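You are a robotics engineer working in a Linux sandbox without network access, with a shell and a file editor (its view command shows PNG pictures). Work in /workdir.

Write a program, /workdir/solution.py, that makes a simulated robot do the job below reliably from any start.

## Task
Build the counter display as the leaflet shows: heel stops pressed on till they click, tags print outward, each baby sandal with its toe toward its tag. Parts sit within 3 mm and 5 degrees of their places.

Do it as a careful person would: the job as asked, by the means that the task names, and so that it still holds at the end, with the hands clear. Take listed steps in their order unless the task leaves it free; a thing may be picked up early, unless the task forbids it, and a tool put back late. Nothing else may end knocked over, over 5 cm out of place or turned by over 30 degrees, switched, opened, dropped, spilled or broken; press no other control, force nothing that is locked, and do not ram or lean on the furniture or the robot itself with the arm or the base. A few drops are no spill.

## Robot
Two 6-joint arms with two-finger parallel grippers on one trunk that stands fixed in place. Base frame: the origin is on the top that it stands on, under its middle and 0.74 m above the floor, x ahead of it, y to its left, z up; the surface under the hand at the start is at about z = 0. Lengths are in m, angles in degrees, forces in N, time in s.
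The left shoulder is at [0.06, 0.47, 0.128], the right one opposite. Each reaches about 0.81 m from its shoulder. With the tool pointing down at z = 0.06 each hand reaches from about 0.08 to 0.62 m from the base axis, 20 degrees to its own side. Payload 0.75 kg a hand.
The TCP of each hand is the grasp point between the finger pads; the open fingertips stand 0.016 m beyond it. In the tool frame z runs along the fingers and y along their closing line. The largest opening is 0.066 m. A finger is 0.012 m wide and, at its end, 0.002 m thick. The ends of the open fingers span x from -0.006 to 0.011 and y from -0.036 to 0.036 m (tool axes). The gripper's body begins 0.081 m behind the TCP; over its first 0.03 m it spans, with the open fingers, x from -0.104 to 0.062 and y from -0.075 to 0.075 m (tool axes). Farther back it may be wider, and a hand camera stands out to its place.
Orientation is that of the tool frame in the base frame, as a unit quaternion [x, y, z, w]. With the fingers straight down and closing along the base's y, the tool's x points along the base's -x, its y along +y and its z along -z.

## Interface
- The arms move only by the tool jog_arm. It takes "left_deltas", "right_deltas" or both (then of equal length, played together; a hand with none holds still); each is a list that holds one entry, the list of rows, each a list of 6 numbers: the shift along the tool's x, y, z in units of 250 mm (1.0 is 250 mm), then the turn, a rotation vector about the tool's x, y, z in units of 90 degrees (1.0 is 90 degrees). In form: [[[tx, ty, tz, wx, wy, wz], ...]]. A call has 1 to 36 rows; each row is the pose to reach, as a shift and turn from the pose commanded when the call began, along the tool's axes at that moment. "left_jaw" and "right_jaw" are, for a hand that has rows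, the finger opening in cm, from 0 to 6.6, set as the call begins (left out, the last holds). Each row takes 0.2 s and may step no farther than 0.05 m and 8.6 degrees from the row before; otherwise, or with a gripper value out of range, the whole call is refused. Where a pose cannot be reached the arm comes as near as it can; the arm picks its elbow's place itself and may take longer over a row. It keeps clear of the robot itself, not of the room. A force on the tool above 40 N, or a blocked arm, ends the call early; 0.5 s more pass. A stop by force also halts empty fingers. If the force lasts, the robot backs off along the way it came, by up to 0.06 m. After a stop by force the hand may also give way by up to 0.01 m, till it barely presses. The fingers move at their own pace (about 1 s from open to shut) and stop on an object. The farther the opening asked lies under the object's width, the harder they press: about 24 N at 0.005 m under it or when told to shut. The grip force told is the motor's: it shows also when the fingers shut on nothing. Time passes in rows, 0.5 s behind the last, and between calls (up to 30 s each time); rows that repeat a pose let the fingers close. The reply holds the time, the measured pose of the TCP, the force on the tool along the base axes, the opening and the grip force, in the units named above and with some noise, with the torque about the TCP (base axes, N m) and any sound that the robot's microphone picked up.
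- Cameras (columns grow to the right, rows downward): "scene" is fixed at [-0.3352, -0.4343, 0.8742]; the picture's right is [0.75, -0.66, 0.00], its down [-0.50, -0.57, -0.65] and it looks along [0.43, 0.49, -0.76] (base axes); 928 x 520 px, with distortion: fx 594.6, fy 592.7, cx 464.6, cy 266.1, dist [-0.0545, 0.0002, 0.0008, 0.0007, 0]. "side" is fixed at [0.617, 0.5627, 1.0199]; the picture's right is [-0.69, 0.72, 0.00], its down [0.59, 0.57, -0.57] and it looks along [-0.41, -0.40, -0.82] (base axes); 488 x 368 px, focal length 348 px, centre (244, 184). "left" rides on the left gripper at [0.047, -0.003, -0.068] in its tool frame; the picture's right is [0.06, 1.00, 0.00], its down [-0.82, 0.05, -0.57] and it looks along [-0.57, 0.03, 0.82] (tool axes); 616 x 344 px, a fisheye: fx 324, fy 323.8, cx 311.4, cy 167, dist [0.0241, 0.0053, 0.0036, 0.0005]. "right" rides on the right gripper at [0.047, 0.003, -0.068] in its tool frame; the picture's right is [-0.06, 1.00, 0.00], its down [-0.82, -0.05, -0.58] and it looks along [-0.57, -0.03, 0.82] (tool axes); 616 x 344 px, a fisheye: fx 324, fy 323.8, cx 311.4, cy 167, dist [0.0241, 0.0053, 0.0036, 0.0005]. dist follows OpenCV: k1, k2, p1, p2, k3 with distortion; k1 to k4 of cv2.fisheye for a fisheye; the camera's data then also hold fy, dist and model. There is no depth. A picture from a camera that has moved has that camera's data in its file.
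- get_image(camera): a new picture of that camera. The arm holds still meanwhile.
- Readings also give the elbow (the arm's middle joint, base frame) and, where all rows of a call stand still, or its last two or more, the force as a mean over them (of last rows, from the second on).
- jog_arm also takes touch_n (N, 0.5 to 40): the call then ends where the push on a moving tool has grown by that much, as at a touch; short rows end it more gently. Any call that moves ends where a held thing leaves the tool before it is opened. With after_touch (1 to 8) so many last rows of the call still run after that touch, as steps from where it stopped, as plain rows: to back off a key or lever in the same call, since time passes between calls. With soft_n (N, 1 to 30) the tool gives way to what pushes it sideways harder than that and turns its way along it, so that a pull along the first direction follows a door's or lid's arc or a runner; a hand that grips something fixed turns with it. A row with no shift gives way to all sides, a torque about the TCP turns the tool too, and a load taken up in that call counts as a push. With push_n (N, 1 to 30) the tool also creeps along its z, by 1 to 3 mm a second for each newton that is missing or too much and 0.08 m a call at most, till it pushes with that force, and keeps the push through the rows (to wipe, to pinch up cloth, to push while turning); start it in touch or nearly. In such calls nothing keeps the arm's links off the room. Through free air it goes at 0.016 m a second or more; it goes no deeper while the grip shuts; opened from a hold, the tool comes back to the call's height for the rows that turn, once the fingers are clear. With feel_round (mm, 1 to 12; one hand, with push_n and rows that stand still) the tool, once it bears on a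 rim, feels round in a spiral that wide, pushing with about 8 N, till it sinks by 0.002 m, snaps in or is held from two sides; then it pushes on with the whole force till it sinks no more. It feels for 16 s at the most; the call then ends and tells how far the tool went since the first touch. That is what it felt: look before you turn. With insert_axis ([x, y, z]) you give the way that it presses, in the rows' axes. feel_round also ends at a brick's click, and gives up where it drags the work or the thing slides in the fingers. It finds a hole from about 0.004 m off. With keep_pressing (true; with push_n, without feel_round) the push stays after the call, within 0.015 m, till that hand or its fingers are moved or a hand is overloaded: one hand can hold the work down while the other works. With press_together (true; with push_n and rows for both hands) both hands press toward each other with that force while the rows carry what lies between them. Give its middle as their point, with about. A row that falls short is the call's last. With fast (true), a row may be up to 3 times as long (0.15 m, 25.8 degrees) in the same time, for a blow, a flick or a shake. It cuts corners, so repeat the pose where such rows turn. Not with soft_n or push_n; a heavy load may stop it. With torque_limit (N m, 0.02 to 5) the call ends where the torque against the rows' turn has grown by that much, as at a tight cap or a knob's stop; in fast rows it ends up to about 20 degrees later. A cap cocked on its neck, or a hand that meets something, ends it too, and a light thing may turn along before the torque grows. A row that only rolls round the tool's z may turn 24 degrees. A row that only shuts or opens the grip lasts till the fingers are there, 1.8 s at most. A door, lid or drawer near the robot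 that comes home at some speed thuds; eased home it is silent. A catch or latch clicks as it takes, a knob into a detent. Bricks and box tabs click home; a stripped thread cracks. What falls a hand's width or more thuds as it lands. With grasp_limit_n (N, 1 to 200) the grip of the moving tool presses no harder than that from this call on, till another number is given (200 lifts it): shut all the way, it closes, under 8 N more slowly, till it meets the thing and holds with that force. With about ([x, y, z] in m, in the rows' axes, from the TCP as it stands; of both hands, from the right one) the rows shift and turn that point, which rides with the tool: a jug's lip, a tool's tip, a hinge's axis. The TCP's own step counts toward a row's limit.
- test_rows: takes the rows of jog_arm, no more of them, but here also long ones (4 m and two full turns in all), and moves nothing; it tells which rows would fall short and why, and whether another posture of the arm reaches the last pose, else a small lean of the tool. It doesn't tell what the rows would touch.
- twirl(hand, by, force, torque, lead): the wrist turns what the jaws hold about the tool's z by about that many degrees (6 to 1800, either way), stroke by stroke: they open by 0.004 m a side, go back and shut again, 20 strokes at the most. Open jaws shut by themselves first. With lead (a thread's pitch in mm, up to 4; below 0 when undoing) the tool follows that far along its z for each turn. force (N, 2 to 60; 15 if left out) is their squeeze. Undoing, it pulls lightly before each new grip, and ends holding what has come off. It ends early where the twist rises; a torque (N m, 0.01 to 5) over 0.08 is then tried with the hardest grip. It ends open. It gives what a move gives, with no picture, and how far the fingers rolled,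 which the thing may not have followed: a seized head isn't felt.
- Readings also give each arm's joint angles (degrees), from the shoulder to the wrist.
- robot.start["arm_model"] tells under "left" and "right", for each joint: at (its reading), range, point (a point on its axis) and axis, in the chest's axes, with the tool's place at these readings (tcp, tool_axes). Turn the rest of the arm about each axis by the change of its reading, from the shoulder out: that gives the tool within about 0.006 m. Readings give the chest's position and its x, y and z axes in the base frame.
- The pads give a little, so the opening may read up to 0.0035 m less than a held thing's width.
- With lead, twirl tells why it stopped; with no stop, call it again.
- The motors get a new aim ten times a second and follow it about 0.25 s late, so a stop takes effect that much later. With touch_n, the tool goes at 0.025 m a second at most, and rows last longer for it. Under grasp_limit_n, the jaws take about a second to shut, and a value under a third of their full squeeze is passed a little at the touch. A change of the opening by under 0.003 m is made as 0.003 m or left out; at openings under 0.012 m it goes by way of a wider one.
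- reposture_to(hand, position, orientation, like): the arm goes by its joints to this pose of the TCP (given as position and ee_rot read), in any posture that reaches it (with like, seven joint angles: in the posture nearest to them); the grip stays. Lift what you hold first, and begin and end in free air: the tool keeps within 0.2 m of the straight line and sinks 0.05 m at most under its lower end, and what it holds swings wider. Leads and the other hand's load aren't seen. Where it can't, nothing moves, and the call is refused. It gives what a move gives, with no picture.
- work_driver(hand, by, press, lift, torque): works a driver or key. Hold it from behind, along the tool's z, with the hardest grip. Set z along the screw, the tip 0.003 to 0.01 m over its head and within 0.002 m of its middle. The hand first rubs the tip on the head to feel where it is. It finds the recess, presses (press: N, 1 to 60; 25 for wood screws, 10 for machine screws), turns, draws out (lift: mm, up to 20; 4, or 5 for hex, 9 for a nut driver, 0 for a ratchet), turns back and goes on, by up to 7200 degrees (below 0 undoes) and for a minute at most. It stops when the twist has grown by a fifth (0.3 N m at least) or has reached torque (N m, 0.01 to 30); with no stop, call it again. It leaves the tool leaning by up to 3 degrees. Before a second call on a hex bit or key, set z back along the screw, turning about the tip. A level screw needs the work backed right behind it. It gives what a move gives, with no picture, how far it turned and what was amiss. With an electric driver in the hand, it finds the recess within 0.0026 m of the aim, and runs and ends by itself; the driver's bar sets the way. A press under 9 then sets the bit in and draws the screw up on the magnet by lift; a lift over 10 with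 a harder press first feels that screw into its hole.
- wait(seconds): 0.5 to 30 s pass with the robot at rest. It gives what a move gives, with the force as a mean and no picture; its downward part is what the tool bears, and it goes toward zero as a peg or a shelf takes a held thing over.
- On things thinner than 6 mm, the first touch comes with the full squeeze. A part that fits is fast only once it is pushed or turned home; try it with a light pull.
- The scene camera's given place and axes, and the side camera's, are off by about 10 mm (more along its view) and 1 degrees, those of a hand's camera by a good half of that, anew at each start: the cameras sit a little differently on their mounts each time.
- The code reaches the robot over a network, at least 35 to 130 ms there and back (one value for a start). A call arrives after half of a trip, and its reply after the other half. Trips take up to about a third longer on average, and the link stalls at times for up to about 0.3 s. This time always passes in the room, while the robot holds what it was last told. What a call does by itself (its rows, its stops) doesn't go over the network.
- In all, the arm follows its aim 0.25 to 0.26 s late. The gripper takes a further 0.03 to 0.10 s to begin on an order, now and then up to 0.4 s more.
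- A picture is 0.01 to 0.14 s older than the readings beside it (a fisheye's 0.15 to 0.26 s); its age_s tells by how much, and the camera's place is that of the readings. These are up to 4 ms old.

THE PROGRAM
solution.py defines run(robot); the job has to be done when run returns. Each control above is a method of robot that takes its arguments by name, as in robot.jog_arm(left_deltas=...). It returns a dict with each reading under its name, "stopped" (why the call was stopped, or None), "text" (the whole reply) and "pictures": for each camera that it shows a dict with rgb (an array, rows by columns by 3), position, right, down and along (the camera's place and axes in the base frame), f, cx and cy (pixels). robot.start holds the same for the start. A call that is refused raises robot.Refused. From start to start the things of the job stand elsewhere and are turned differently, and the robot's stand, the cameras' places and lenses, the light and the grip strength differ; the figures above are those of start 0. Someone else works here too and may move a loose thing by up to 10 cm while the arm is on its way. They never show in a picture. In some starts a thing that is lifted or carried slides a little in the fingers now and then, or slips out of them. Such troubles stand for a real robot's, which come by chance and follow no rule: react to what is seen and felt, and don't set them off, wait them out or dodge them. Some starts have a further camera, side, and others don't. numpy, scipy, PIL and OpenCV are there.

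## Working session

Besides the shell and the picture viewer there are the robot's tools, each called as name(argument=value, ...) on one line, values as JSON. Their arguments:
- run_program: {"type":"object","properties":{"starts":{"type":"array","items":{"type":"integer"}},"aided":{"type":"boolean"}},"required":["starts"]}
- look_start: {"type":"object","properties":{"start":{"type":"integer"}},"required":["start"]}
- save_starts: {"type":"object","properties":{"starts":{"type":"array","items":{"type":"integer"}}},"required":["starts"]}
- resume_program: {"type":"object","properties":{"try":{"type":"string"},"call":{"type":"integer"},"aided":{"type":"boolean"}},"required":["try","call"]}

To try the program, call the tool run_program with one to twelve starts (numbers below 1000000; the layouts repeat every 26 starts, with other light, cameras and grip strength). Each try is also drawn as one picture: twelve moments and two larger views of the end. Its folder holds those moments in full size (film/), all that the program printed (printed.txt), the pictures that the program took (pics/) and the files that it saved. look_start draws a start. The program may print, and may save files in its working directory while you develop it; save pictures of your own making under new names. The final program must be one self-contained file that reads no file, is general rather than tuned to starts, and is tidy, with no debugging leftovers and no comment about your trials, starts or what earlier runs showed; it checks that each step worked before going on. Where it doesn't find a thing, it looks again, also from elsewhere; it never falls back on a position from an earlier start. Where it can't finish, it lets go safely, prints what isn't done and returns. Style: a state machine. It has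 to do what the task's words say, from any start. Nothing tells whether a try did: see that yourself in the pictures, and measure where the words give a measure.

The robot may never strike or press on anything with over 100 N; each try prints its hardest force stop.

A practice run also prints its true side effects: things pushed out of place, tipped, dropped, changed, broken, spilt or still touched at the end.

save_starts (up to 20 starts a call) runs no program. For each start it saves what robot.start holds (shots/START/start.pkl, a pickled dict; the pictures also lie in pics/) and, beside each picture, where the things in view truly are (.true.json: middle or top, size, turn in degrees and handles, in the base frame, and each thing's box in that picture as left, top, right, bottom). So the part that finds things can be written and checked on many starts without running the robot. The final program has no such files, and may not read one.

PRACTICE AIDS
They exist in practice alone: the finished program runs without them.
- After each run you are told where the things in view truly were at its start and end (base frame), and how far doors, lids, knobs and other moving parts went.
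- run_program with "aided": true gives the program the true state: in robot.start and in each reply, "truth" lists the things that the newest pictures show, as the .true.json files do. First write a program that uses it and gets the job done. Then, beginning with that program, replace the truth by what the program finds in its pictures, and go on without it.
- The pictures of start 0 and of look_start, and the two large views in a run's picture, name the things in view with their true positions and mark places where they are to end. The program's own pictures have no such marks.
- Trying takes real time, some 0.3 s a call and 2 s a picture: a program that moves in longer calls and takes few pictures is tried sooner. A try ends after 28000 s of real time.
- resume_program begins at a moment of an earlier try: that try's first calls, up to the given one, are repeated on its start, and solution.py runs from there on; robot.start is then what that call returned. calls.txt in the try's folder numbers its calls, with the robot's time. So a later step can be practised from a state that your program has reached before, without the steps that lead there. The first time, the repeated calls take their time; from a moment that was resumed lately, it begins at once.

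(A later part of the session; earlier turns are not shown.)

```bash
cd /workdir && cat src/a_*.py src/b_*.py src/c_*.py
```

```text
"""Builds the counter display: posts, shelves, heel stops, tags and sandals, in the leaflet's order.

Poses are 4x4 matrices in the base frame, in metres and radians. The hand cameras first calibrate both
arms on the base plate. Every part is then located, checked in the hand and checked at its place by
fitting its outline to the edges in a picture.
"""
import itertools
from collections import namedtuple
from functools import cache, partial

import cv2
import numpy as np
from scipy.interpolate import CubicSpline
from scipy.spatial import cKDTree
from scipy.spatial.transform import Rotation

MM = 1e-3
DEG = np.pi / 180
X, Y, Z = np.eye(3)


# ---------------------------------------------------------------- geometry

def pose(place=(0, 0, 0), turn=None):
    T = np.eye(4)
    T[:3, 3] = place
    if turn is not None:
        T[:3, :3] = turn
    return T


def rot_x(a):
    c, s = np.cos(a), np.sin(a)
    return np.array([[1, 0, 0], [0, c, -s], [0, s, c]])


def rot_y(a):
    c, s = np.cos(a), np.sin(a)
    return np.array([[c, 0, s], [0, 1, 0], [-s, 0, c]])


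def rot_z(a):
    c, s = np.cos(a), np.sin(a)
    return np.array([[c, -s, 0], [s, c, 0], [0, 0, 1]])


def rot(vector):
    return cv2.Rodrigues(np.array(vector, float))[0]


def rotvec(R):
    return Rotation.from_matrix(R).as_rotvec()


def inverse(T):
    return pose(-T[:3, :3].T @ T[:3, 3], T[:3, :3].T)


def apply(T, points):
    return np.asarray(points) @ T[:3, :3].T + T[:3, 3]


def shifted(T, by):
    moved = np.array(T)
    moved[..., :3, 3] += by
    return moved


def nudged(T, step):
    """T moved by step[:3] and turned about its own origin by step[3:], both along the outer axes."""
    return pose(T[:3, 3] + step[:3], rot(step[3:]) @ T[:3, :3])


def difference(A, B):
    """The step that nudges B into A."""
    return np.r_[A[:3, 3] - B[:3, 3], rotvec(A[:3, :3] @ B[:3, :3].T)]


def is_within(A, B, shift, turn):
    step = difference(A, B)
    return norm(step[:3]) < shift and norm(step[3:]) < turn


def heading(T):
    return np.arctan2(T[1, 0], T[0, 0])


def norm(v):
    return np.linalg.norm(v, axis=-1)


def unit(v):
    return v / (norm(v)[..., None] + 1e-12)


def wrap(a):
    return (a + np.pi) % (2 * np.pi) - np.pi


def line(a, b, n):
    return np.linspace(np.array(a, float), np.array(b, float), n)


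def spread(shift, turn, axes=None):
    """The information matrix of a pose known to these deviations along the given axes."""
    A = np.kron(np.eye(2), np.eye(3) if axes is None else axes)
    sigma = np.r_[np.broadcast_to(shift, 3), np.broadcast_to(turn, 3)]
    return A @ np.diag(sigma ** -2.0) @ A.T


# ---------------------------------------------------------------- kinematics

UPPER_ARM, ELBOW_SET, FOREARM, HAND_LENGTH = np.hypot(0.3, 0.05955), np.arctan2(0.05955, 0.3), 0.3, 0.1997
JOINT_LOW = np.array([-100, -98, 14, -100, 12, -170]) * DEG
JOINT_HIGH = np.array([130, 66, 172, 100, 122, 170]) * DEG
DOWN = np.diag([-1.0, 1.0, -1.0])


class Chain:
    """One arm's joints. side is 1 for the right arm and -1 for the left."""

    def __init__(self, side):
        self.side = side
        self.shoulder = np.array([0.06, -side * 0.47, 0.128])

    def frames(self, q):
        """The frames of the upper arm, the forearm and the tool, each with its z along the link."""
        s = self.side
        turret = rot_z(s * q[0])
        upper = pose(self.shoulder, turret @ rot_y(q[1]))
        elbow = self.shoulder + turret @ rot_y(q[1] + ELBOW_SET)[:, 2] * UPPER_ARM
        fore = pose(elbow, turret @ rot_y(q[1] + q[2]) @ rot_z(s * q[3]))
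        R = fore[:3, :3] @ rot_y(q[4]) @ rot_z(s * q[5])
        return upper, fore, pose(elbow + FOREARM * fore[:3, 2] + HAND_LENGTH * R[:, 2], R)

    def tool(self, q):
        return self.frames(q)[2]

    def jacobian(self, q):
        return np.array([difference(self.tool(q + step), self.tool(q)) for step in 1e-5 * np.eye(6)]).T / 1e-5

    def solve(self, T):
        """The elbow-up joint angles for a tool pose or a stack of them; not a number beyond the arm's length."""
        s = self.side
        x, y, z = np.moveaxis(T[..., :3, 3] - HAND_LENGTH * T[..., :3, 2] - self.shoulder, -1, 0)
        c = (x * x + y * y + z * z - UPPER_ARM ** 2 - FOREARM ** 2) / (2 * UPPER_ARM * FOREARM)
        turn, bend = np.arctan2(y, x), np.arccos(np.where(abs(c) > 1, np.nan, c))
        lean = np.arctan2(np.hypot(x, y), z) - np.arctan2(FOREARM * np.sin(bend), UPPER_ARM + FOREARM * c)
        cos_t, sin_t, cos_p, sin_p = (f(a)[..., None] for a in (turn, lean + bend) for f in (np.cos, np.sin))
        outward, across = cos_t * T[..., 0, :3] + sin_t * T[..., 1, :3], cos_t * T[..., 1, :3] - sin_t * T[..., 0, :3]
        under, along = cos_p * outward - sin_p * T[..., 2, :3], sin_p * outward + cos_p * T[..., 2, :3]
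        return np.stack([s * turn, lean - ELBOW_SET, bend + ELBOW_SET, s * np.arctan2(across[..., 2], under[..., 2]),
                         np.arccos(np.clip(along[..., 2], -1, 1)), s * np.arctan2(along[..., 1], -along[..., 0])], -1)


# ---------------------------------------------------------------- solids and the robot's shape

Solid = namedtuple("Solid", "T half round")


def box(low, high):
    low, high = np.array(low, float), np.array(high, float)
    return Solid(pose((low + high) / 2), (high - low) / 2, False)


def cylinder(radius, bottom, top, x=0.0, y=0.0):
    return Solid(pose((x, y, (bottom + top) / 2)), np.array([radius, radius, (top - bottom) / 2]), True)


def rod(a, b, radius):
    along = unit(b - a)
    across = unit(np.cross(along, Y if abs(along[1]) < 0.9 else X))
    return Solid(pose((a + b) / 2, np.c_[across, np.cross(along, across), along]),
                 np.array([radius, radius, norm(b - a) / 2]), True)


def placed(T, solids):
    return [solid._replace(T=T @ solid.T) for solid in solids]


def skin(solid, step):
    """Points on a solid's surface, about a step apart."""
    axes = [np.linspace(-h, h, int(np.ceil(2 * h / step)) + 1) for h in solid.half]
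    grid = np.stack(np.meshgrid(*axes, indexing="ij"), -1).reshape(-1, 3)
    grid = grid[np.isclose(abs(grid), solid.half).any(1)]
    if solid.round:
        grid[:, :2] *= (abs(grid[:, :2]).max(1) / (norm(grid[:, :2]) + 1e-9))[:, None]
    return apply(solid.T, grid)


class Space:
    """A set of boxes and cylinders that can be asked for distances and lines of sight."""

    SLABS = np.array([X, Y, Z, unit(X + Y), unit(X - Y)])

    def __init__(self, solids):
        self.solids = list(solids)
        self.centre = np.array([s.T[:3, 3] for s in self.solids]).reshape(-1, 3)
        self.axes = np.array([s.T[:3, :3] for s in self.solids]).reshape(-1, 3, 3)
        self.half = np.array([s.half for s in self.solids]).reshape(-1, 3)
        self.round = np.array([s.round for s in self.solids], bool)

    def __add__(self, solids):
        return Space(self.solids + list(solids))

    def distances(self, points, which=slice(None)):
        local = (points[None] - self.centre[which, None]) @ self.axes[which]
        half, is_round = self.half[which, None], self.round[which]
        d = abs(local) - half
        d[is_round, :, 0] = np.hypot(local[is_round, :, 0], local[is_round, :, 1]) - half[is_round, :, 0]
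        d[is_round, :, 1] = -1
        return norm(np.maximum(d, 0)) + np.minimum(d.max(-1), 0)

    def gap(self, points, limit=0.03):
        """The least distance of the points from the solids, told only up to the limit."""
        middle = points.mean(0)
        near = self.distances(middle[None])[:, 0] < norm(points - middle).max() + limit
        return min(limit, self.distances(points, near).min()) if near.any() else limit

    def depth(self, eye, rays, slack=0.0):
        """How far each ray runs from the eye before it meets a solid, grown by the slack."""
        start = ((eye - self.centre)[:, None] @ self.axes) @ self.SLABS.T
        way = (rays[None] @ self.axes) @ self.SLABS.T
        way[abs(way) < 1e-9] = 1e-9
        corners = np.where(self.round, self.half[:, 0], 1e3)
        width = np.c_[self.half, corners, corners][:, None] + slack
        a, b = (-width - start) / way, (width - start) / way
        enter, leave = np.minimum(a, b).max(-1), np.maximum(a, b).min(-1)
        return np.where((enter < leave) & (enter > 0), enter, 9.0).min(0, initial=9.0)

    def hides(self, eye, points):
        return self.depth(eye, unit(points - eye), MM) < norm(points - eye) - 6 * MM


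FULL_OPENING = 0.066
FINGERTIP = 0.016
# Sections through a finger: z, then the least and greatest x and y, with y counted from the gripping face.
FINGER_SECTIONS = np.array([[-81, -32, 28, 5, 42], [-68, -32, 28, 5, 34], [-40, -23, 23, 4, 31],
                            [-25, -17, 17, 3, 20], [0, -8, 11.5, 0, 9], [16, -6, 9, 0, 2.5]]) * MM
PALM = [box((-0.04, -0.075, -0.112), (0.04, 0.075, -0.081)), box((-0.104, -0.035, -0.125), (-0.04, 0.035, -0.081)),
        box((0.04, -0.018, -0.112), (0.062, 0.018, -0.066)), box((-0.035, -0.035, -0.215), (0.035, 0.035, -0.112))]


def finger_skin():
    points = []
    for z in np.r_[np.arange(16, -24, -4), np.arange(-24, -81, -8)] * MM:
        x0, x1, y0, y1 = (np.interp(z, FINGER_SECTIONS[:, 0], column) for column in FINGER_SECTIONS.T[1:])
        points += [(x, y, z) for x in np.linspace(x0, x1, 4) for y in (y0, y1)]
        points += [(x, (y0 + y1) / 2, z) for x in (x0, x1)]
    return np.array(points)


FINGER_SKIN = finger_skin()
PALM_SKIN = np.vstack([skin(solid, step) for solid, step in zip(PALM, (0.016, 0.016, 0.014, 0.035))])


def fingers_skin(opening):
    one = FINGER_SKIN + Y * opening / 2
    return np.vstack([one, one * [1, -1, 1]])


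def link_solids(frames):
    """The upper arm, the forearm and the hand."""
    upper, fore, tool = frames
    return (placed(upper, [box((-0.03, -0.035, -0.03), (0.08, 0.035, 0.335))])
            + placed(fore, [box((-0.035, -0.045, -0.03), (0.035, 0.045, FOREARM + 0.03))])
            + placed(tool, PALM + [box((-0.03, -0.07, -0.081), (0.03, 0.07, FINGERTIP))]))


def trunk_solids():
    solids = [cylinder(0.051, 0, 0.09), rod(np.array([0, 0, 0.07]), np.array([-0.165, 0, 0.565]), 0.03),
              box((-0.19, -0.07, 0.55), (-0.03, 0.07, 0.75))]
    for y in (0.47, -0.47):
        solids += [placed(pose((0.06, y, 0), rot_z(turn * DEG)), [box((-0.104, -0.043, 0), (0.104, 0.043, 0.02))])[0] for turn in range(0, 180, 45)]
        solids += [cylinder(0.075, 0, 0.085, 0.06, y), cylinder(0.05, 0, 0.16, 0.06, y),
                   box((-0.14, y - 0.1, 0), (0, y + 0.1, 0.06))]
    return solids


TRUNK = trunk_solids()
TABLE = box((-1, -1.5, -0.2), (1.5, 1.5, 0))


# ---------------------------------------------------------------- pictures and outline fitting

# A stretch of outline: points, the directions along it and out of it, and the image feature that is high inside.
Edge = namedtuple("Edge", "points along outward feature weight")
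Fit = namedtuple("Fit", "T information matched expected")


def edge(points, along, outward, feature, weight=1.0):
    points = np.asarray(points, float)
    return Edge(points, np.broadcast_to(along, points.shape), np.broadcast_to(outward, points.shape), feature, weight)


def straight(a, b, n, outward, feature, weight=1.0):
    a, b = np.array(a, float), np.array(b, float)
    return edge(a + (np.arange(n)[:, None] + 0.5) / n * (b - a), unit(b - a), outward, feature, weight)


def arc(centre, radius, angles, feature, weight=1.0, sense=1):
    out = np.c_[np.cos(angles), np.sin(angles), np.zeros(len(angles))]
    return edge(np.asarray(centre) + radius * out, np.cross(Z, out), sense * out, feature, weight)


def rounded_rectangle(half_x, half_y, radius, z, step, feature):
    edges = []
    for k in range(4):
        R = rot_z(k * np.pi / 2)
        a, b = (half_x, half_y) if k % 2 == 0 else (half_y, half_x)
        edges.append(straight(R @ (a, radius - b, z), R @ (a, b - radius, z), int(2 * (b - radius) / step), R @ X, feature))
        edges.append(arc(R @ (a - radius, b - radius, z), radius, (k + np.array([0.2, 0.5, 0.8])) * np.pi / 2, feature))
    return edges


def finger_outline(opening):
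    """The fingers' straight edges as the hand camera sees them, in the tool frame."""
    edges = []
    for side in (1, -1):
        def at(x, y, z):
            return np.array([x, side * (y + opening / 2 / MM), z]) * MM
        edges += [straight(at(-16.85, 4.14, -25), at(-3.0, 0.27, 12.7), 14, -side * Y, "dark"),
                  straight(at(-0.5, -0.06, 16), at(4.5, -0.04, 16), 3, -side * Y, "dark"),
                  straight(at(8.4, 2.72, 14), at(15.3, 17.57, -20), 14, X, "dark")]
    return edges


FINGER_SHADOW = np.array([[-32, 8.4, -67], [-16.85, 4.1, -25], [-1.8, 0, 16], [8, 0, 16], [8, 1.9, 16], [17.8, 23.2, -33],
                          [21.5, 31, -40], [25.3, 31, -50], [26, 45, -62], [-32, 60, -67]]) * MM


class View:
    """One picture of a hand camera, with the camera's calibrated pose."""

    def __init__(self, picture, arm, q):
        self.picture, self.arm, self.q, self.opening = picture, arm, q, arm.opening
        self.robot_shape = []
        self.rgb = np.asarray(picture["rgb"], np.float32)
        self.focal = np.array([picture["f"], picture.get("fy", picture["f"])])
        self.centre = np.array([picture["cx"], picture["cy"]])
        self.lens = np.r_[np.array(picture["dist"][:4])[::-1], 1.0]
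        self.features = {}
        self.refresh()

    def refresh(self):
        """Takes over the arm's present calibration."""
        self.tool = self.arm.tool(self.q)
        self.T = self.arm.camera(self.q)
        self.eye = self.T[:3, 3]
        blocked = np.zeros(self.rgb.shape[:2], np.uint8)
        rim = np.vstack([line(a, b, 8) for a, b in zip(FINGER_SHADOW, FINGER_SHADOW[1:])]) + Y * self.opening / 2
        for side in (1, -1):
            uv = self.project(apply(self.tool, rim * [1, side, 1]))
            cv2.fillPoly(blocked, [np.round(uv).astype(np.int32)], 1)
        self.blocked = cv2.dilate(blocked, np.ones((7, 7), np.uint8)).astype(np.float32)

    def project(self, points):
        local = (points - self.eye) @ self.T[:3, :3]
        off_axis = np.hypot(local[..., 0], local[..., 1]) + 1e-12
        angle = np.minimum(np.arctan2(off_axis, local[..., 2]), 1.7)
        return local[..., :2] * (angle * np.polyval(self.lens, angle ** 2) / off_axis)[..., None] * self.focal + self.centre

    def rays(self, uv):
        flat = (np.asarray(uv, float) - self.centre) / self.focal
        angles = np.linspace(0, 1.5, 300)
        angle = np.interp(norm(flat), angles * np.polyval(self.lens, angles ** 2), angles)[..., None]
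        return np.concatenate([unit(flat) * np.sin(angle), np.cos(angle)], -1) @ self.T[:3, :3].T

    def on_level(self, uv, z):
        """Where the pixels' rays meet the plane at this height."""
        rays = self.rays(uv)
        return self.eye + rays * ((z - self.eye[2]) / np.minimum(rays[..., 2:], -1e-3))

    def sample(self, image, uv, outside=0):
        uv = uv.astype(np.float32)
        flat = uv.reshape(len(uv), -1, 2)
        values = cv2.remap(image, flat[..., 0], flat[..., 1], cv2.INTER_LINEAR, borderValue=(outside,) * 4)
        return values.reshape(uv.shape[:-1] + image.shape[2:])

    def is_clear(self, uv):
        """Whether the pixels lie in the picture and beside the fingers."""
        return self.sample(self.blocked, uv, outside=1) < 0.01

    def depth_image(self, space, slack):
        height, width = self.rgb.shape[:2]
        uv = np.stack(np.meshgrid(np.arange(1.5, width, 4), np.arange(1.5, height, 4)), -1)
        depth = space.depth(self.eye, self.rays(uv.reshape(-1, 2)), slack).reshape(uv.shape[:2])
        return cv2.resize(depth.astype(np.float32), (width, height), interpolation=cv2.INTER_NEAREST)

    def feature(self, name):
        if name not in self.features:
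            self.features[name] = FEATURES[name](self.feature, self).astype(np.float32)
        return self.features[name]

    def match(self, edges, T, reach, occluders=None, masked=True, lenient=False):
        """Seeks the picture's edge across each outline point, up to reach pixels away; if lenient, any strong edge will do."""
        points = np.vstack([e.points for e in edges])
        along, outward = (np.vstack([getattr(e, key) for e in edges]) @ T[:3, :3].T for key in ("along", "outward"))
        names = np.concatenate([[e.feature] * len(e.points) for e in edges])
        weights = np.concatenate([[e.weight] * len(e.points) for e in edges])
        world = apply(T, points)
        uv = self.project(world)
        tangent = unit(self.project(world + 1e-4 * along) - uv)
        normal = np.c_[-tangent[:, 1], tangent[:, 0]]
        normal *= np.sign(((self.project(world + 1e-4 * outward) - uv) * normal).sum(1))[:, None]
        steps = np.arange(-reach - 2, reach + 2.01, 0.5)
        comb = uv[:, None] + steps[:, None] * normal[:, None]
        clear = self.is_clear(comb) if masked else self.sample(np.ones_like(self.rgb[..., 0]), comb) > 0.99
        clear = clear[:, :-8] & clear[:, 8:]
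        visible = clear[:, 2 * reach]
        if occluders is not None:
            visible = visible & ~occluders.hides(self.eye, world)
        colour = sum(self.sample(self.rgb, comb + k * tangent[:, None]) for k in (-1, 0, 1)) / 3
        slope = norm(colour[:, 2:] - colour[:, :-2])
        inside = np.zeros(comb.shape[:2], np.float32)
        for name in set(names):
            inside[names == name] = self.sample(self.feature(name), comb[names == name])
        drop = np.clip(inside[:, :-8] - inside[:, 8:], 0, 1)
        before, peak, after = slope[:, 2:-4], slope[:, 3:-3], slope[:, 4:-2]
        drop = np.maximum(drop, 0.25 * lenient * (peak > 7))
        score = np.sqrt(peak) * drop * (clear & (peak >= before) & (peak > after) & (drop > 0.2) & (peak > 3))
        best = np.argmax(score / (1 + (steps[4:-4] / (reach + 1)) ** 2), 1)
        at = np.arange(len(uv)), best
        offset = steps[4:-4][best] + 0.25 * (before - after)[at] / np.minimum((before - 2 * peak + after)[at], -1e-6)
        good = visible & (score[at] > 0)
        inner, outer = colour[:, :-8][at].mean(1), colour[:, 8:][at].mean(1)
        bloom = np.sign(inner - outer) * np.interp(np.maximum(inner, outer), (215, 245), (0.2, 0.8))
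        found = uv + offset[:, None] * normal
        return Match(self, points[good], found[good], normal[good], weights[good], bloom[good], weights[visible].sum())


class Match(namedtuple("Match", "view points found normal weights bloom expected")):
    """Outline points with the edge pixels found for them; bloom is how far glare may have pushed each one."""

    def misses(self, T):
        """The pixel distances at this pose, and how they change with a nudge of it."""
        world = apply(T, self.points)
        uv = self.view.project(world[None] + np.r_[[np.zeros(3)], 1e-5 * np.eye(3)][:, None])
        across = ((uv - self.found) * self.normal).sum(-1)
        slope = (across[1:] - across[0]).T / 1e-5
        return across[0], np.c_[slope, np.cross(world - T[:3, 3], slope)]


def fit_outline(views, outline, start, prior, reaches=(8, 4, 2), occluders=None, masked=True, roughness=0.0, lenient=False):
    """Moves a pose until outline(eye in the pose's frame) lies on the edges in all views."""
    T, glare = start, np.zeros(len(views))
    tolerance = max(1.0, *(roughness * view.focal[0] / norm(start[:3, 3] - view.eye) for view in views))
    for reach in np.maximum(reaches, round(2 * tolerance)):
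        matches = [v.match(outline(apply(inverse(T), v.eye)), T, reach, occluders, masked, lenient and reach <= 2) for v in views]
        for softness in (0.6, 0.3, 0.2):
            information, pull, matched = np.zeros((6, 6)), prior @ difference(T, start), 0.0
            for k, match in enumerate(matches):
                raw, slope = match.misses(T)
                miss = raw + glare[k] * match.bloom
                weight = match.weights / (1 + (miss / (softness * reach + 0.1)) ** 2) / max(0.6, 0.4 * reach) ** 2
                stiffness, coupling = 1 + weight @ match.bloom ** 2, slope.T @ (weight * match.bloom)
                glare[k] = -(weight * match.bloom) @ raw / stiffness
                information += slope.T @ (slope * weight[:, None]) - np.outer(coupling, coupling) / stiffness
                pull += slope.T @ (weight * raw) + coupling * glare[k]
                matched += match.weights[abs(miss) < tolerance].sum()
            T = nudged(T, -np.linalg.solve(information + prior, pull))
    return Fit(T, information, matched, sum(match.expected for match in matches))


def support(fit):
    return fit.matched / max(fit.expected, 1.0)


def is_clearly_better(fit, other):
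    return fit.matched > 1.15 * other.matched + 3


def best_fit(view, outline, starts, prior, widest, occluders=None, roughness=0.0):
    """The best of a narrow and a wide search from each of these poses; the first gives way only to a clearly better one."""
    fits = [fit_outline([view], outline, T, prior, reaches, occluders, roughness=roughness, lenient=True)
            for T in starts for reaches in ((6, 3, 2, 2), (widest, widest // 2, 4, 2, 2))]
    first, best = (max(some, key=lambda fit: fit.matched) for some in (fits[:2], fits))
    return best if is_clearly_better(best, first) else first


def in_frame(outline, T, eye):
    """The outline of something that has this pose in some frame, as an outline of that frame."""
    return [e._replace(points=apply(T, e.points), along=e.along @ T[:3, :3].T, outward=e.outward @ T[:3, :3].T)
            for e in outline(apply(inverse(T), eye))]


def colour_axes(rgb):
    """Lightness, warmth (red against blue) and greenness, as logarithms."""
    r, g, b = np.moveaxis(np.log(rgb + 8), -1, 0)
    return np.stack([np.log(rgb.mean(-1) + 8), r - b, g - (r + b) / 2], -1)


def table_colour(view):
    """The colour of the large cool-toned surface in a picture."""
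    colours = colour_axes(cv2.GaussianBlur(view.rgb, (0, 0), 2))[view.blocked == 0]
    colours = colours[colours[:, 0] > np.percentile(colours[:, 0], 90) - 1.0]
    return np.median(colours[colours[:, 1] < np.percentile(colours[:, 1], 5) + 0.1], 0)


def ramp(values, low, high):
    return np.clip((values - low) / (high - low), 0, 1)


FEATURES = {
    "colour": lambda f, view: colour_axes(cv2.GaussianBlur(view.rgb, (0, 0), 0.7)) - view.arm.table_colour,
    "light": lambda f, view: 2 * np.log(view.rgb.mean(2) + 8),
    "dark": lambda f, view: -f("light"),
    "lightness": lambda f, view: f("colour")[..., 0],
    "warmth": lambda f, view: f("colour")[..., 1],
    "coolness": lambda f, view: -f("warmth"),
    "tint": lambda f, view: f("colour")[..., 2],
    "redness": lambda f, view: -2 * f("tint"),
    "greenness": lambda f, view: 4 * np.maximum(f("tint"), 0) - 0.3 * f("lightness") - 0.5 * np.maximum(f("warmth"), 0.5),
    "blueness": lambda f, view: -np.maximum(f("lightness"), -0.8) - np.maximum(f("warmth"), 0.1),
    "wood": lambda f, view: ramp(f("warmth"), 0.45, 0.6) * ramp(f("tint"), -0.12, -0.07) * ramp(f("tint"), 0.14, 0.1),
    "red": lambda f, view: ramp(f("tint"), -0.09, -0.16),
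    "green": lambda f, view: ramp(f("tint"), 0.06, 0.11) * ramp(f("warmth"), 0.62, 0.55),
    "blue": lambda f, view: ramp(f("warmth"), 0.1, 0.03) * ramp(-10 * f("tint") - 0.8 * f("lightness") - 2 * f("warmth"), 0.4, 0.7),
    "black": lambda f, view: (ramp(f("lightness"), -0.15, -0.45) * ramp(f("warmth"), 0.0, 0.08) * ramp(f("warmth"), 0.4, 0.3)
                              * ramp(abs(f("tint")), 0.07, 0.05)),
    "table": lambda f, view: ramp(f("warmth"), 0.2, 0.12) * ramp(f("lightness"), -0.6, -0.4) * ramp(f("lightness"), 0.45, 0.3),
}
```

```bash
cd /workdir && cat src/d_*.py src/e_*.py
```

```text
# ---------------------------------------------------------------- the plate

PLATE_TOP = 0.024
COLUMNS = (0.085, 0.0, -0.085)
PEG_ROWS = (0.07, -0.03)
SLOT_ROW = -0.097
PEG_HEIGHT = 0.014


def round_outline(eye, radius, bottom, top, feature, n, x=0.0, y=0.0, weight=1.0):
    """The silhouette of a cylinder along z: its bottom rim, its top rim and its sides."""
    towards = np.arctan2(eye[1] - y, eye[0] - x)
    width = np.arccos(min(1.0, radius / max(np.hypot(eye[0] - x, eye[1] - y), 1e-6)))
    edges = []
    for z, end in ((bottom, -1), (top, 1)):
        span = (width, 2 * np.pi - width) if end * (eye[2] - z) > 0 else (-width, width)
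        count = int(radius * (span[1] - span[0]) / (3.5 * MM) + 1.5) * (span[1] - span[0] > 0.6)
        rim = arc((x, y, z), radius, towards + np.linspace(*span, count + 2)[1:-1], feature, weight)
        edges.append(rim._replace(outward=rim.outward + end * Z))
    for a in (towards + width, towards - width) if width > 0.3 else ():
        out = rot_z(a) @ X
        edges.append(straight((x, y, bottom) + radius * out, (x, y, top) + radius * out, n, out, feature, weight))
    return edges


def plate_outline(eye):
    """The plate in its own frame, which lies on the table under its middle with the slots toward -x."""
    edges = rounded_rectangle(0.11475, 0.12975, 0.012, PLATE_TOP - 0.0006, 0.008, "light")
    for y in COLUMNS:
        for out, half, length, n in ((X, 0.0052, 0.02, 8), (-X, 0.0052, 0.02, 8), (Y, 0.0228, 0.003, 2), (-Y, 0.0228, 0.003, 2)):
            middle, along = np.array([SLOT_ROW, y, PLATE_TOP - 0.0006]) + half * out, np.cross(Z, out)
            middle[2] -= 0.5 * MM * ((eye - middle) @ out < 0)
            edges.append(straight(middle - length * along, middle + length * along, n, -out, "light"))
        for x in PEG_ROWS:
            edges += round_outline(eye, 0.00485, PLATE_TOP + 0.002, PLATE_TOP + 0.011, "dark", 3, x, y, weight=0.5)[2:]
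    return edges


PLATE_SOLIDS = [box((-0.115, -0.13, 0), (0.115, 0.13, PLATE_TOP))] + [
    cylinder(0.005, PLATE_TOP, PLATE_TOP + PEG_HEIGHT, x, y) for x in PEG_ROWS for y in COLUMNS]


# ---------------------------------------------------------------- the loose parts
# Each part's frame lies under its middle and has the plate's axes once the part is in its place.

def only(stretch, keep):
    return Edge(stretch.points[keep], stretch.along[keep], stretch.outward[keep], stretch.feature, stretch.weight)


def beside(eye, edges, solid):
    """The edges without the points that are seen before or behind the solid."""
    space = Space([solid])
    return [only(e, space.depth(eye, unit(e.points - eye), 0.5 * MM) > 1) for e in edges]


# A way to pinch a part: the point between the pads, how far down the fingers it lies, the turn of the
# closing line from y, the part's width there, the hand's tilts about that line, and a cost.
Pinch = namedtuple("Pinch", "point depth turn width tilts cost")


class Kind:
    """What all kinds of part share. A rest is a pose in which the part can lie on the table; the
    fingers keep above the height `floor` on it; it sinks by `engage` onto or into its seat. Its outline
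    is good to `roughness`, and its pose between the pads can be seen only to `blur`. In its seat it may
    be off by `leeway` (sideways, in height, in turn); `slips` are the ways in which it may sit badly."""

    is_round, has_mark, least_support, least_paint = False, False, 0.6, 0.5
    blur, roughness, rests = (0.0, 0.0), 0.0, [pose()]
    leeway, slips = (4.5 * MM, 5 * MM, 6 * DEG), [pose()]

    def paints(self):
        return [self.paint] * len(self.solids)


class Post(Kind):
    family, paint, is_round, radius = "post", "wood", True, 0.013
    floor, engage = 0.005, PEG_HEIGHT

    def __init__(self, name, length):
        self.name, self.length = name, length
        self.solids = [cylinder(self.radius, 0, length), cylinder(0.005, length, length + 0.008)]
        self.rests = [pose(), pose((-length / 2, 0, self.radius), rot_y(90 * DEG))]
        self.pinches = [Pinch((0, 0, length - drop), 0.004, 0, 0.026, range(-60, 61, 15), cost)
                        for drop, cost in ((min(0.03, 0.4 * length), 0), (0.008, 1))]

    def outline(self, eye):
        body = round_outline(eye, 0.01285, 0.0003, self.length - 0.0004, "warmth", int(self.length / 0.005))
        tenon = round_outline(eye, 0.0049, self.length, self.length + 0.0068, "warmth", 3)[1:]
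        return beside(eye, body, self.solids[1]) + beside(eye, tenon, self.solids[0])


class Shelf(Kind):
    family, name, paint, has_mark = "shelf", "shelf", "wood", True
    thickness, pin, pin_top = 0.008, 0.075, 0.017
    solids = [box((-0.088, -0.029, 0), (0.088, 0.029, thickness)), cylinder(0.003, thickness, pin_top, pin)]
    floor, engage = 0.0015, 0.008
    leeway, slips = (4 * MM, 3.5 * MM, 3.2 * DEG), [pose(), pose(Z * 0.0045, rot_y(4.3 * DEG)), pose(Z * 0.0045, rot_y(-4.3 * DEG))]
    pinches = [Pinch((x, 0, 0.004), 0.01, 0, 0.058, range(-30, 31, 10), (x / 0.02) ** 2) for x in (0, -0.02, 0.02, -0.045, 0.045, -0.068, 0.068)]

    def outline(self, eye):
        edges = []
        for e in rounded_rectangle(0.0879, 0.02895, 0.01, self.thickness, 0.0065, "warmth"):
            facing = (unit(eye - e.points) * e.outward).sum(1) > 0.2
            edges += [only(e, ~facing), only(e, facing)._replace(feature="light")]
        for x in (-0.05, 0.05):
            rim = arc((x, 0, self.thickness), 0.0053, np.arange(0, 360, 30) * DEG, "light", sense=-1)
            facing = (unit(eye - rim.points) * rim.outward).sum(1) > 0.1
            edges += [only(rim, facing), only(rim, ~facing)._replace(feature="warmth", weight=0.5)]
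        return edges

    def outline_with_pin(self, eye):
        return self.outline(eye) + round_outline(eye, 0.0029, self.thickness + MM, self.pin_top - 0.0005, "coolness", 4, self.pin)[1:]

    def mark(self, view, T, occluders):
        """Evidence that the pin stands at the end where this pose has it."""
        evidence = 0.0
        for end in (1, -1):
            head = apply(T, [(end * self.pin, 0, self.pin_top - MM)])
            ray = unit(head[0] - view.eye) @ T[:3, :3]
            behind = np.array([end * self.pin, 0]) + ray[:2] * (self.pin_top - self.thickness) / max(-ray[2], 0.1)
            patch = view.project(head + MM * np.array([(0, 0, 0), X, -X, Y, -Y]) @ T[:3, :3].T)
            if np.all(abs(behind) < (0.084, 0.024)) and view.is_clear(patch).all() and not occluders.hides(view.eye, head)[0]:
                grey = 1 - 2 * ramp(view.sample(view.feature("warmth"), patch).min(), 0.4, 0.65)
                evidence += end * grey * min(2.0, (0.3 / norm(head[0] - view.eye)) ** 2)
        return evidence


class Stop(Kind):
    family, name, paint, is_round, radius, length = "stop", "heel stop", "black", True, 0.01, 0.022
    least_paint, solids = 0.3, [cylinder(radius, 0, length)]
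    rests = [pose(), pose((-length / 2, 0, radius), rot_y(90 * DEG))]
    floor, engage = 0.003, 0.009
    pinches = [Pinch((0, 0, 0.013), 0.005, 0, 0.02, range(-50, 51, 10), 0)]

    def outline(self, eye):
        """The glossy bevel round the top mirrors the surroundings, so the flat top stands in for it."""
        edges = round_outline(eye, 0.0095, 0.001, 0.0195, "dark", 6)
        edges[1] = round_outline(eye, 0.0083, 0, self.length, "dark", 1)[1]
        return edges


class Tag(Kind):
    """A small slab with its print toward -x."""

    family, has_mark = "tag", True
    solids = [box((-0.0045, -0.022, 0), (0.0045, 0.022, 0.034))]
    rests = [pose(), pose((-0.017, 0, 0.0045), rot_y(90 * DEG))]
    floor, engage = 0.012, 0.008
    pinches = [Pinch((0, 0, 0.026), 0.006, 0, 0.044, range(-60, 61, 10), 0), Pinch((0, 0, 0.026), 0.006, 90 * DEG, 0.009, range(-45, 46, 15), 0)]

    def __init__(self, colour):
        self.name, self.paint = colour + " tag", colour

    def outline(self, eye):
        """The silhouette without the faces that are seen so flat that they mirror the surroundings."""
        middle, half = self.solids[0].T[:3, 3], self.solids[0].half - 0.3 * MM
        faces = [(a, unit(eye - middle - a * half) @ a > 0.18) for a in np.r_[np.eye(3), -np.eye(3)]]
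        edges = []
        for (a, a_shows), (b, b_shows) in itertools.product(faces, faces):
            if a @ b == 0 and a_shows and not b_shows:
                centre, reach = middle + (a + b) * half, np.cross(a, b) * (half - MM)
                edges.append(straight(centre - reach, centre + reach, int(norm(reach) / 0.002) + 1, a + b, self.paint + "ness"))
        return edges

    def mark(self, view, T, occluders):
        """Evidence that the print is on the face where this pose has it."""
        towards = apply(inverse(T), view.eye) - Z * 0.017
        sharpness, face = abs(unit(towards)[0]) / norm(towards), np.sign(towards[0])
        y, z = (axis.ravel() for axis in np.meshgrid(np.arange(-17, 18), np.arange(5, 30)))
        points = apply(T, np.c_[np.full(len(y), face * 4.5), y, z] * MM)
        uv = view.project(points)
        clear = view.is_clear(uv) & ~occluders.hides(view.eye, points)
        if sharpness < 0.7 or clear.mean() < 0.7:
            return 0.0
        text = (z >= 23) | ((z >= 13) & (abs(y) <= 11))
        terms = np.c_[text, np.ones(len(y)), y, z][clear]
        brighter = np.linalg.lstsq(terms, view.sample(view.feature("lightness"), uv)[clear], rcond=None)[0][0]
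        return face * (1 - 2 * ramp(brighter, 0.02, 0.1)) * min(2.0, sharpness ** 2 / 2)


class Sandal(Kind):
    """A sole with its toe toward -x, arched bands over it and a strap round the heel."""

    family, least_support, blur, roughness = "sandal", 0.45, (3.5 * MM, 5 * DEG), 0.7 * MM
    half_length, sole_top, floor, engage, leeway = 0.0675, 0.0107, 0.0025, 0.0, (1.8 * MM, 4 * MM, 3 * DEG)
    pinches = [Pinch((0.012, 0.0006, 0.006), 0.01, 0, 0.035, range(-40, 41, 10), 0)]
    STATIONS = np.linspace(-90, 90, 11) * DEG
    LEFT = CubicSpline(STATIONS, np.array([0, 6.6, 17.1, 21.7, 22.9, 19.4, 17.9, 17.2, 14.6, 8.8, -0.3]) * MM)
    RIGHT = CubicSpline(STATIONS, np.array([0, -10, -20.1, -22.5, -22.1, -15.1, -13.6, -15.5, -14.4, -8.4, -0.3]) * MM)

    def __init__(self, colour, bands, heel_height):
        """Each band is given in mm: where its left and right feet stand, its width and its height."""
        self.name, self.paint = colour + " sandal", colour
        stations = np.linspace(-90, 90, 31) * DEG
        x = self.half_length * np.sin(stations)
        self.sole = np.c_[np.r_[x, x[-2::-1]], np.r_[self.RIGHT(stations), self.LEFT(stations[-2::-1])], np.full(61, self.sole_top)]
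        self.ribbons = [self.band(*np.array(band) * MM) for band in bands]
        around = np.linspace(-90, 90, 13) * DEG
        loop = np.vstack([[22, -15], np.c_[34 + 28.4 * np.cos(around), 0.2 + 14.9 * np.sin(around)], [22, 15.4]])
        loop = np.c_[loop, heel_height + 0.165 * (loop[:, 0] - 36)] * MM
        self.ribbons.append((loop + Z * 0.0032, loop - Z * 0.0032))
        for foot, head in ((15.8, 14.4), (-14.8, -14)):
            upright = line((44.8, foot, 10.8), (44.8, head, heel_height), 5) * MM
            self.ribbons.append((upright + X * 0.0031, upright - X * 0.0031))
        top = max(rail[:, 2].max() for ribbon in self.ribbons for rail in ribbon)
        self.solids = [box((-0.0675, -0.023, 0), (-0.005, 0.023, self.sole_top)), box((-0.005, -0.016, 0), (0.0675, 0.019, self.sole_top)),
                       box((-0.05, -0.021, self.sole_top), (-0.01, 0.021, 0.031)), box((-0.005, -0.015, self.sole_top), (0.033, 0.018, top)),
                       box((0.033, -0.015, self.sole_top), (0.063, 0.016, (heel_height + 7) * MM))]

    def paints(self):
        return ["wood"] * 2 + [self.paint] * 3

    def band(self, left, right, width, height):
        angles, middle, rails = np.linspace(2, 178, 19) * DEG, (left + right) / 2, []
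        for side in (1, -1):
            x = middle + (left - right) / 2 * np.cos(angles) + side * width / 2
            a, b = self.LEFT(np.arcsin(x / self.half_length)), self.RIGHT(np.arcsin(x / self.half_length))
            rise = height + 0.325 * (x - middle) - self.sole_top
            rails.append(np.c_[x, (a + b) / 2 + ((a - b) / 2 - 0.0004) * np.cos(angles), self.sole_top + rise * np.sin(angles) ** 0.95])
        return rails

    def outline(self, eye):
        ahead = unit(Z * 0.02 - eye)
        across = unit(np.cross(ahead, (0.3, 0.2, 1)))
        axes = np.c_[across, np.cross(ahead, across), ahead]

        def pixels(points):
            local = (points - eye) @ axes
            return np.clip(local[..., :2] / np.maximum(local[..., 2:], 0.005) * norm(eye) * 1500 + 200, 0, 399)

        def is_bare(points):
            u, v = np.round(pixels(points)).astype(int).T
            return straps[v, u] == 0

        def sideways(points, along, outward):
            side = np.cross(unit(points - eye), along)
            lean = (unit(side) * outward).sum(1)
            return unit(side) * np.sign(lean)[:, None], (abs(lean) > 0.15) & (norm(side) > 0.3)

        straps = np.zeros((400, 400), np.uint8)
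        for a, b in self.ribbons:
            for quad in pixels(np.stack([a[1:], a[:-1], b[:-1], b[1:]], 1)):
                cv2.fillConvexPoly(straps, (quad * 16).astype(np.int32), 1, shift=4)
        points, along = (self.sole[1:] + self.sole[:-1]) / 2, unit(np.diff(self.sole, axis=0))
        outward = np.cross(along, Z)
        points[(unit(eye - points) * outward).sum(1) > 0.05, 2] = 0.0012
        side, keep = sideways(points, along, outward)
        edges = [only(edge(points, along, outward, "warmth", 0.7), keep & is_bare(points + side * 2 * MM) & is_bare(points - side * 2 * MM))]
        for rail, other in (pair for ribbon in self.ribbons for pair in (ribbon, ribbon[::-1])):
            points, along = (rail[1:] + rail[:-1]) / 2, unit(np.diff(rail, axis=0))
            face = unit(np.cross(along, (rail - other)[1:]))
            side, keep = sideways(points, along, np.cross(face, along))
            keep &= is_bare(points + side * 1.5 * MM) & is_bare(points + side * 2.5 * MM)
            points = points + 0.8 * MM * face * np.sign((face * side).sum(1))[:, None]
            edges.append(only(edge(points, along, side, self.paint + "ness"), keep))
        return edges


POSTS = [Post("short post", 0.04), Post("medium post", 0.075), Post("tall post", 0.11)]
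SHELF, STOP = Shelf(), Stop()
TAGS = [Tag(colour) for colour in ("red", "blue", "green")]
SANDALS = [Sandal("red", [(-36.3, -36.1, 21.2, 25.4), (21.9, 11, 21.3, 51.4)], 38.3),
           Sandal("blue", [(-44, -44.1, 11.1, 22.5), (-26.6, -26.5, 12.1, 28.7), (0.3, 16.3, 13.8, 45.6), (16.2, -1.9, 14.1, 43.8)], 33.2),
           Sandal("green", [(-42.5, -13.6, 13.1, 30.3), (-14, -43.2, 14, 32.3), (23.2, 13.7, 11.3, 51.4)], 36.2)]


# ---------------------------------------------------------------- arms

FRICTION_BAND = np.array([0.12, 0.25, 0.35, 0.2, 0.25, 0.2]) * DEG
GIVE = np.array([0.2, 0.19, 0.24, 0.7, 0.7, 0.7]) * DEG  # how far each joint yields to one newton metre
SHOULDER = np.eye(6)[1]
# Expected size of an arm's faults: joint zeros, camera place and turn, shoulder place and turn, tool place.
FAULT_SIZE = np.r_[np.array([1.5, 1, 1, 3, 2, 3]) * DEG, [7 * MM] * 3, [0.6 * DEG] * 3,
                   [0.7 * MM] * 3, np.array([0.5, 0.5, 0.05]) * DEG, [0.5 * MM] * 3]


class Trouble(Exception):
    """A step did not go as planned."""


class Arm:
    """One arm. Joint angles are the ones that its motors read; poses are calibrated."""

    def __init__(self, robot, name):
        self.robot, self.name = robot, name
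        side = 1 if name == "right" else -1
        self.chain = Chain(side)
        self.nominal_mount = pose((0.0469, side * 0.0028, -0.068), rot_z(-side * 176.55 * DEG) @ rot_y(35.08 * DEG) @ rot_z(-90 * DEG))
        self.calibrate(np.zeros(len(FAULT_SIZE)))
        self.play, self.sag, self.clicks = np.zeros(6), np.zeros(6), 0
        self.take(robot.start)
        self.aim = self.q
        self.first_picture = robot.start["pictures"][name]
        self.table_colour = table_colour(self.preview(self.q))

    def calibrate(self, fault):
        shoulder = pose(self.chain.shoulder)
        self.fault, self.zeros, self.tip = fault, fault[:6], pose(fault[18:])
        self.mount = nudged(self.nominal_mount, fault[6:12])
        self.stand = nudged(shoulder, fault[12:18]) @ inverse(shoulder)

    def frames(self, q):
        upper, fore, tool = self.chain.frames(q + self.zeros)
        return self.stand @ upper, self.stand @ fore, self.stand @ tool @ self.tip

    def tool(self, q=None):
        return self.frames(self.q if q is None else q)[2]

    def camera(self, q):
        return self.tool(q) @ self.mount

    def slopes(self, function):
        """How each fault nudges the pose that the function returns."""
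        fault, T, columns = self.fault, function(), []
        for step in 1e-5 * np.eye(len(fault)):
            self.calibrate(fault + step)
            columns.append(difference(function(), T) / 1e-5)
        self.calibrate(fault)
        return np.array(columns).T

    def solve(self, T):
        return self.chain.solve(inverse(self.stand) @ T @ inverse(self.tip)) - self.zeros

    def joints(self, T, excess=0.0):
        """The joint readings that put the tool at this pose, or None."""
        q = self.solve(T)
        return q if np.all((q > JOINT_LOW - excess) & (q < JOINT_HIGH + excess)) else None

    def strain(self, T):
        """How awkward each of the tool poses is for the arm; infinite where it is out of reach."""
        q = self.solve(T)
        spare = np.minimum(q - JOINT_LOW, JOINT_HIGH - q) / DEG
        cost = ((ramp(spare, 15, 0) ** 2).sum(-1) + 4 * ramp(spare[..., 2], 30, 0) ** 2
                + (q[..., 3] / (50 * DEG)) ** 2 + (q[..., 5] / (200 * DEG)) ** 2)
        return np.where(spare.min(-1) > 4, cost, np.inf)

    def friction(self, q=None):
        """How far the aim of each joint must lead to move it; the shoulder's share grows with its load."""
        _, fore, tool = self.chain.frames(self.q if q is None else q)
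        return FRICTION_BAND + SHOULDER * 1.4 * DEG * norm(((fore + tool)[:3, 3] / 2 - self.chain.shoulder)[:2])

    def take(self, reply):
        """Takes over the readings; the rounded joint angles and tool pose refine each other."""
        self.reply, self.opening = reply, reply[self.name + "_gripper_width"]
        self.bearing, self.squeeze = reply[self.name + "_force"][2], reply[self.name + "_finger_force"]
        self.clicks += any(text.startswith("heard") and ("snap" in text or "click" in text) for text in reply["text"].splitlines())
        q = np.delete(reply[self.name + "_joint angles"], 2) * DEG
        read = pose(reply[self.name + "_position"], Rotation.from_quat(reply[self.name + "_ee_rot"]).as_matrix())
        J, weight = self.chain.jacobian(q), spread(0.1 * MM, 0.05 * DEG)
        self.q = q + np.linalg.solve(J.T @ weight @ J + spread(0.03 * DEG, 0.03 * DEG), J.T @ weight @ difference(read, self.chain.tool(q)))

    def rows(self, aims):
        back = inverse(self.chain.tool(self.aim))
        steps = [back @ self.chain.tool(q) for q in aims]
        return [[[float(v) for v in np.r_[T[:3, 3] / 0.25, rotvec(T[:3, :3]) / (np.pi / 2)]] for T in steps]]

    def send(self, aims, jaw=None, **options):
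        """Runs one call through these joint aims."""
        order = {self.name + "_deltas": self.rows(aims), **options}
        if jaw is not None:
            order[self.name + "_jaw"] = float(np.clip(jaw, 0, FULL_OPENING) * 100)
        was, steps = self.q, np.diff([self.aim] + list(aims), axis=0)
        self.take(self.robot.jog_arm(**order))
        if self.reply["stopped"] or "out of reach" in self.reply["text"]:
            self.aim, self.play = self.q, np.zeros(6)
            raise Trouble(f"the {self.name} arm was stopped: {self.reply['stopped'] or 'out of reach'}")
        band = self.friction()
        for step in np.where(abs(steps).sum(0) > 4 * band, steps, (steps.sum(0) - self.q + was) / len(steps)):
            self.play = np.clip(self.play + step / band, -1, 1)
        self.aim = aims[-1]

    def divide(self, a, b, stride):
        """Joint aims from a to b that move the tool by no more than the stride each."""
        n = max(1, int(np.ceil(abs(b - a).max() / (stride * 200 * DEG))))
        while True:
            aims = line(a, b, n + 1)
            tools = [self.chain.tool(q) for q in aims]
            steps = np.array([difference(A, B) for A, B in zip(tools[1:], tools)])
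            if norm(steps[:, :3]).max() <= stride and norm(steps[:, 3:]).max() <= stride * 180 * DEG:
                return list(aims[1:])
            n += 1 + n // 8

    def follow(self, path, jaw=None, stride=0.044):
        """Goes through the joint waypoints and comes to rest. A rising shoulder has both weight and friction against it."""
        aims = [self.aim]
        for a, b in zip([self.aim + SHOULDER * (self.q - self.aim)] + path, path):
            for q in (a, b):
                aims += self.divide(aims[-1], q - 2 * (b[1] < a[1]) * SHOULDER * self.friction(q), stride)
        aims = aims[1:] + aims[-1:] * 2
        for part in np.array_split(aims, 1 + len(aims) // 30):
            self.send(list(part), jaw)

    def glide(self, T, step=0.015, touching=False):
        """Moves the tool straight to a pose, aiming beyond it by the friction and by the sag last seen in free air."""
        start = self.tool()
        way = difference(T, start)
        count = int(max(norm(way[:3]) / step, norm(way[3:]) / (5 * DEG))) + 1
        path = [self.joints(nudged(start, way * share), 2.5 * DEG) for share in np.arange(1, count + 1) / count]
        if any(q is None for q in path):
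            raise Trouble(f"the {self.name} arm cannot reach that far")
        if not touching:
            self.sag = self.aim - self.q - self.play * self.friction()
        moves = abs(path[-1] - self.q) > 0.5 * FRICTION_BAND.min()
        play = np.where(moves, 0.25 * self.play + 0.75 * np.sign(path[-1] - self.q), self.play)
        aims = [q + self.sag + play * self.friction() for q in path]
        self.send(self.divide(self.aim, aims[0], 0.04) + aims[1:] + aims[-1:] * 2)

    def rise(self, height):
        """Lifts the tool straight off what it touches, by as much of this height as it reaches."""
        for T in (shifted(self.tool(), Z * h) for h in np.linspace(height, 0, 8, endpoint=False)):
            if self.joints(T) is not None:
                return self.glide(T, touching=True)

    def line_up(self, T, point, tolerance):
        """Brings the tool to where a dip of the shoulder alone takes a point of it to its place under the pose T.

        The joints stick and slip, so each try ends a little off; the shoulder moves the hand almost straight down."""
        goal, target = self.joints(T), apply(T, point)
        if goal is None:
            raise Trouble(f"the {self.name} arm cannot reach that far")
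        arc = (apply(self.tool(goal + 0.01 * SHOULDER), point) - target) / 0.01
        for height in (0.026, 0.01):
            self.glide(self.tool(goal + SHOULDER * height / arc[2]))
        for k in range(8):
            miss = apply(self.tool(self.q + SHOULDER * (goal - self.q)), point) - target
            note("   miss", (miss - arc * miss[2] / arc[2])[:2] / MM, "h %.1f" % ((apply(self.tool(), point) - target)[2] / MM), (self.q - goal) / DEG * 10)  # dev
            if norm(miss - arc * miss[2] / arc[2]) < tolerance * (1 + k / 8):
                break
            self.glide(self.tool(goal + SHOULDER * min(self.q[1] - goal[1], 0.004 / arc[2])))

    def sink(self, point, level):
        """Dips by the shoulder until a point of the tool is at this height or something bears it."""
        free = np.clip(self.bearing, 2, 8)
        for _ in range(5):
            left = apply(self.tool(), point)[2] - level
            if left < 0 or self.bearing > free + 5:
                break
            turn = max(left + MM, 2.5 * MM) / -self.chain.jacobian(self.q)[2, 1] + (1 - self.play[1]) * self.friction()[1]
            self.send([self.aim + SHOULDER * turn * share for share in (0.4, 0.7, 1.0, 1.0, 1.0)])
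            self.play[1] = 1.0
            note("   sink %.1f -> %.1f" % (left / MM, (apply(self.tool(), point)[2] - level) / MM), self.reply[self.name + "_force"])  # dev

    def bear_down(self, point, force, turn):
        """Adds about this force, straight down, to what a point of the tool presses with, and turns the tool a little."""
        J, lever = self.chain.jacobian(self.q), self.tool()[:3, :3] @ point
        torques = J.T @ np.r_[-Z, np.cross(Z, lever)] * force
        self.send([self.aim + GIVE * torques + np.linalg.solve(J, np.r_[0, 0, 0, turn])] * 4)

    def set_jaw(self, opening, **options):
        self.send([self.aim] * 3, opening, **options)

    def reset_aim(self):
        """Makes the present pose the commanded one, which a stopped call leaves unknown."""
        self.aim, self.play = self.q, np.zeros(6)
        T = self.chain.tool(self.aim)
        self.take(self.robot.reposture_to(hand=self.name, position=T[:3, 3].tolist(), like=list(self.reply[self.name + "_joint angles"]),
                                          orientation=Rotation.from_matrix(T[:3, :3]).as_quat().tolist()))

    def preview(self, q):
        """The geometry of a view from these joint angles."""
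        return View(self.first_picture, self, q)

    def look(self):
        """Takes a picture once the arm stands still."""
        for _ in range(4):
            was = self.q
            self.take(self.robot.wait(seconds=0.5))
            if abs(self.q - was).max() < 0.1 * DEG:
                break
        return View(self.robot.get_image(camera=self.name)["pictures"][self.name], self, self.q)
```

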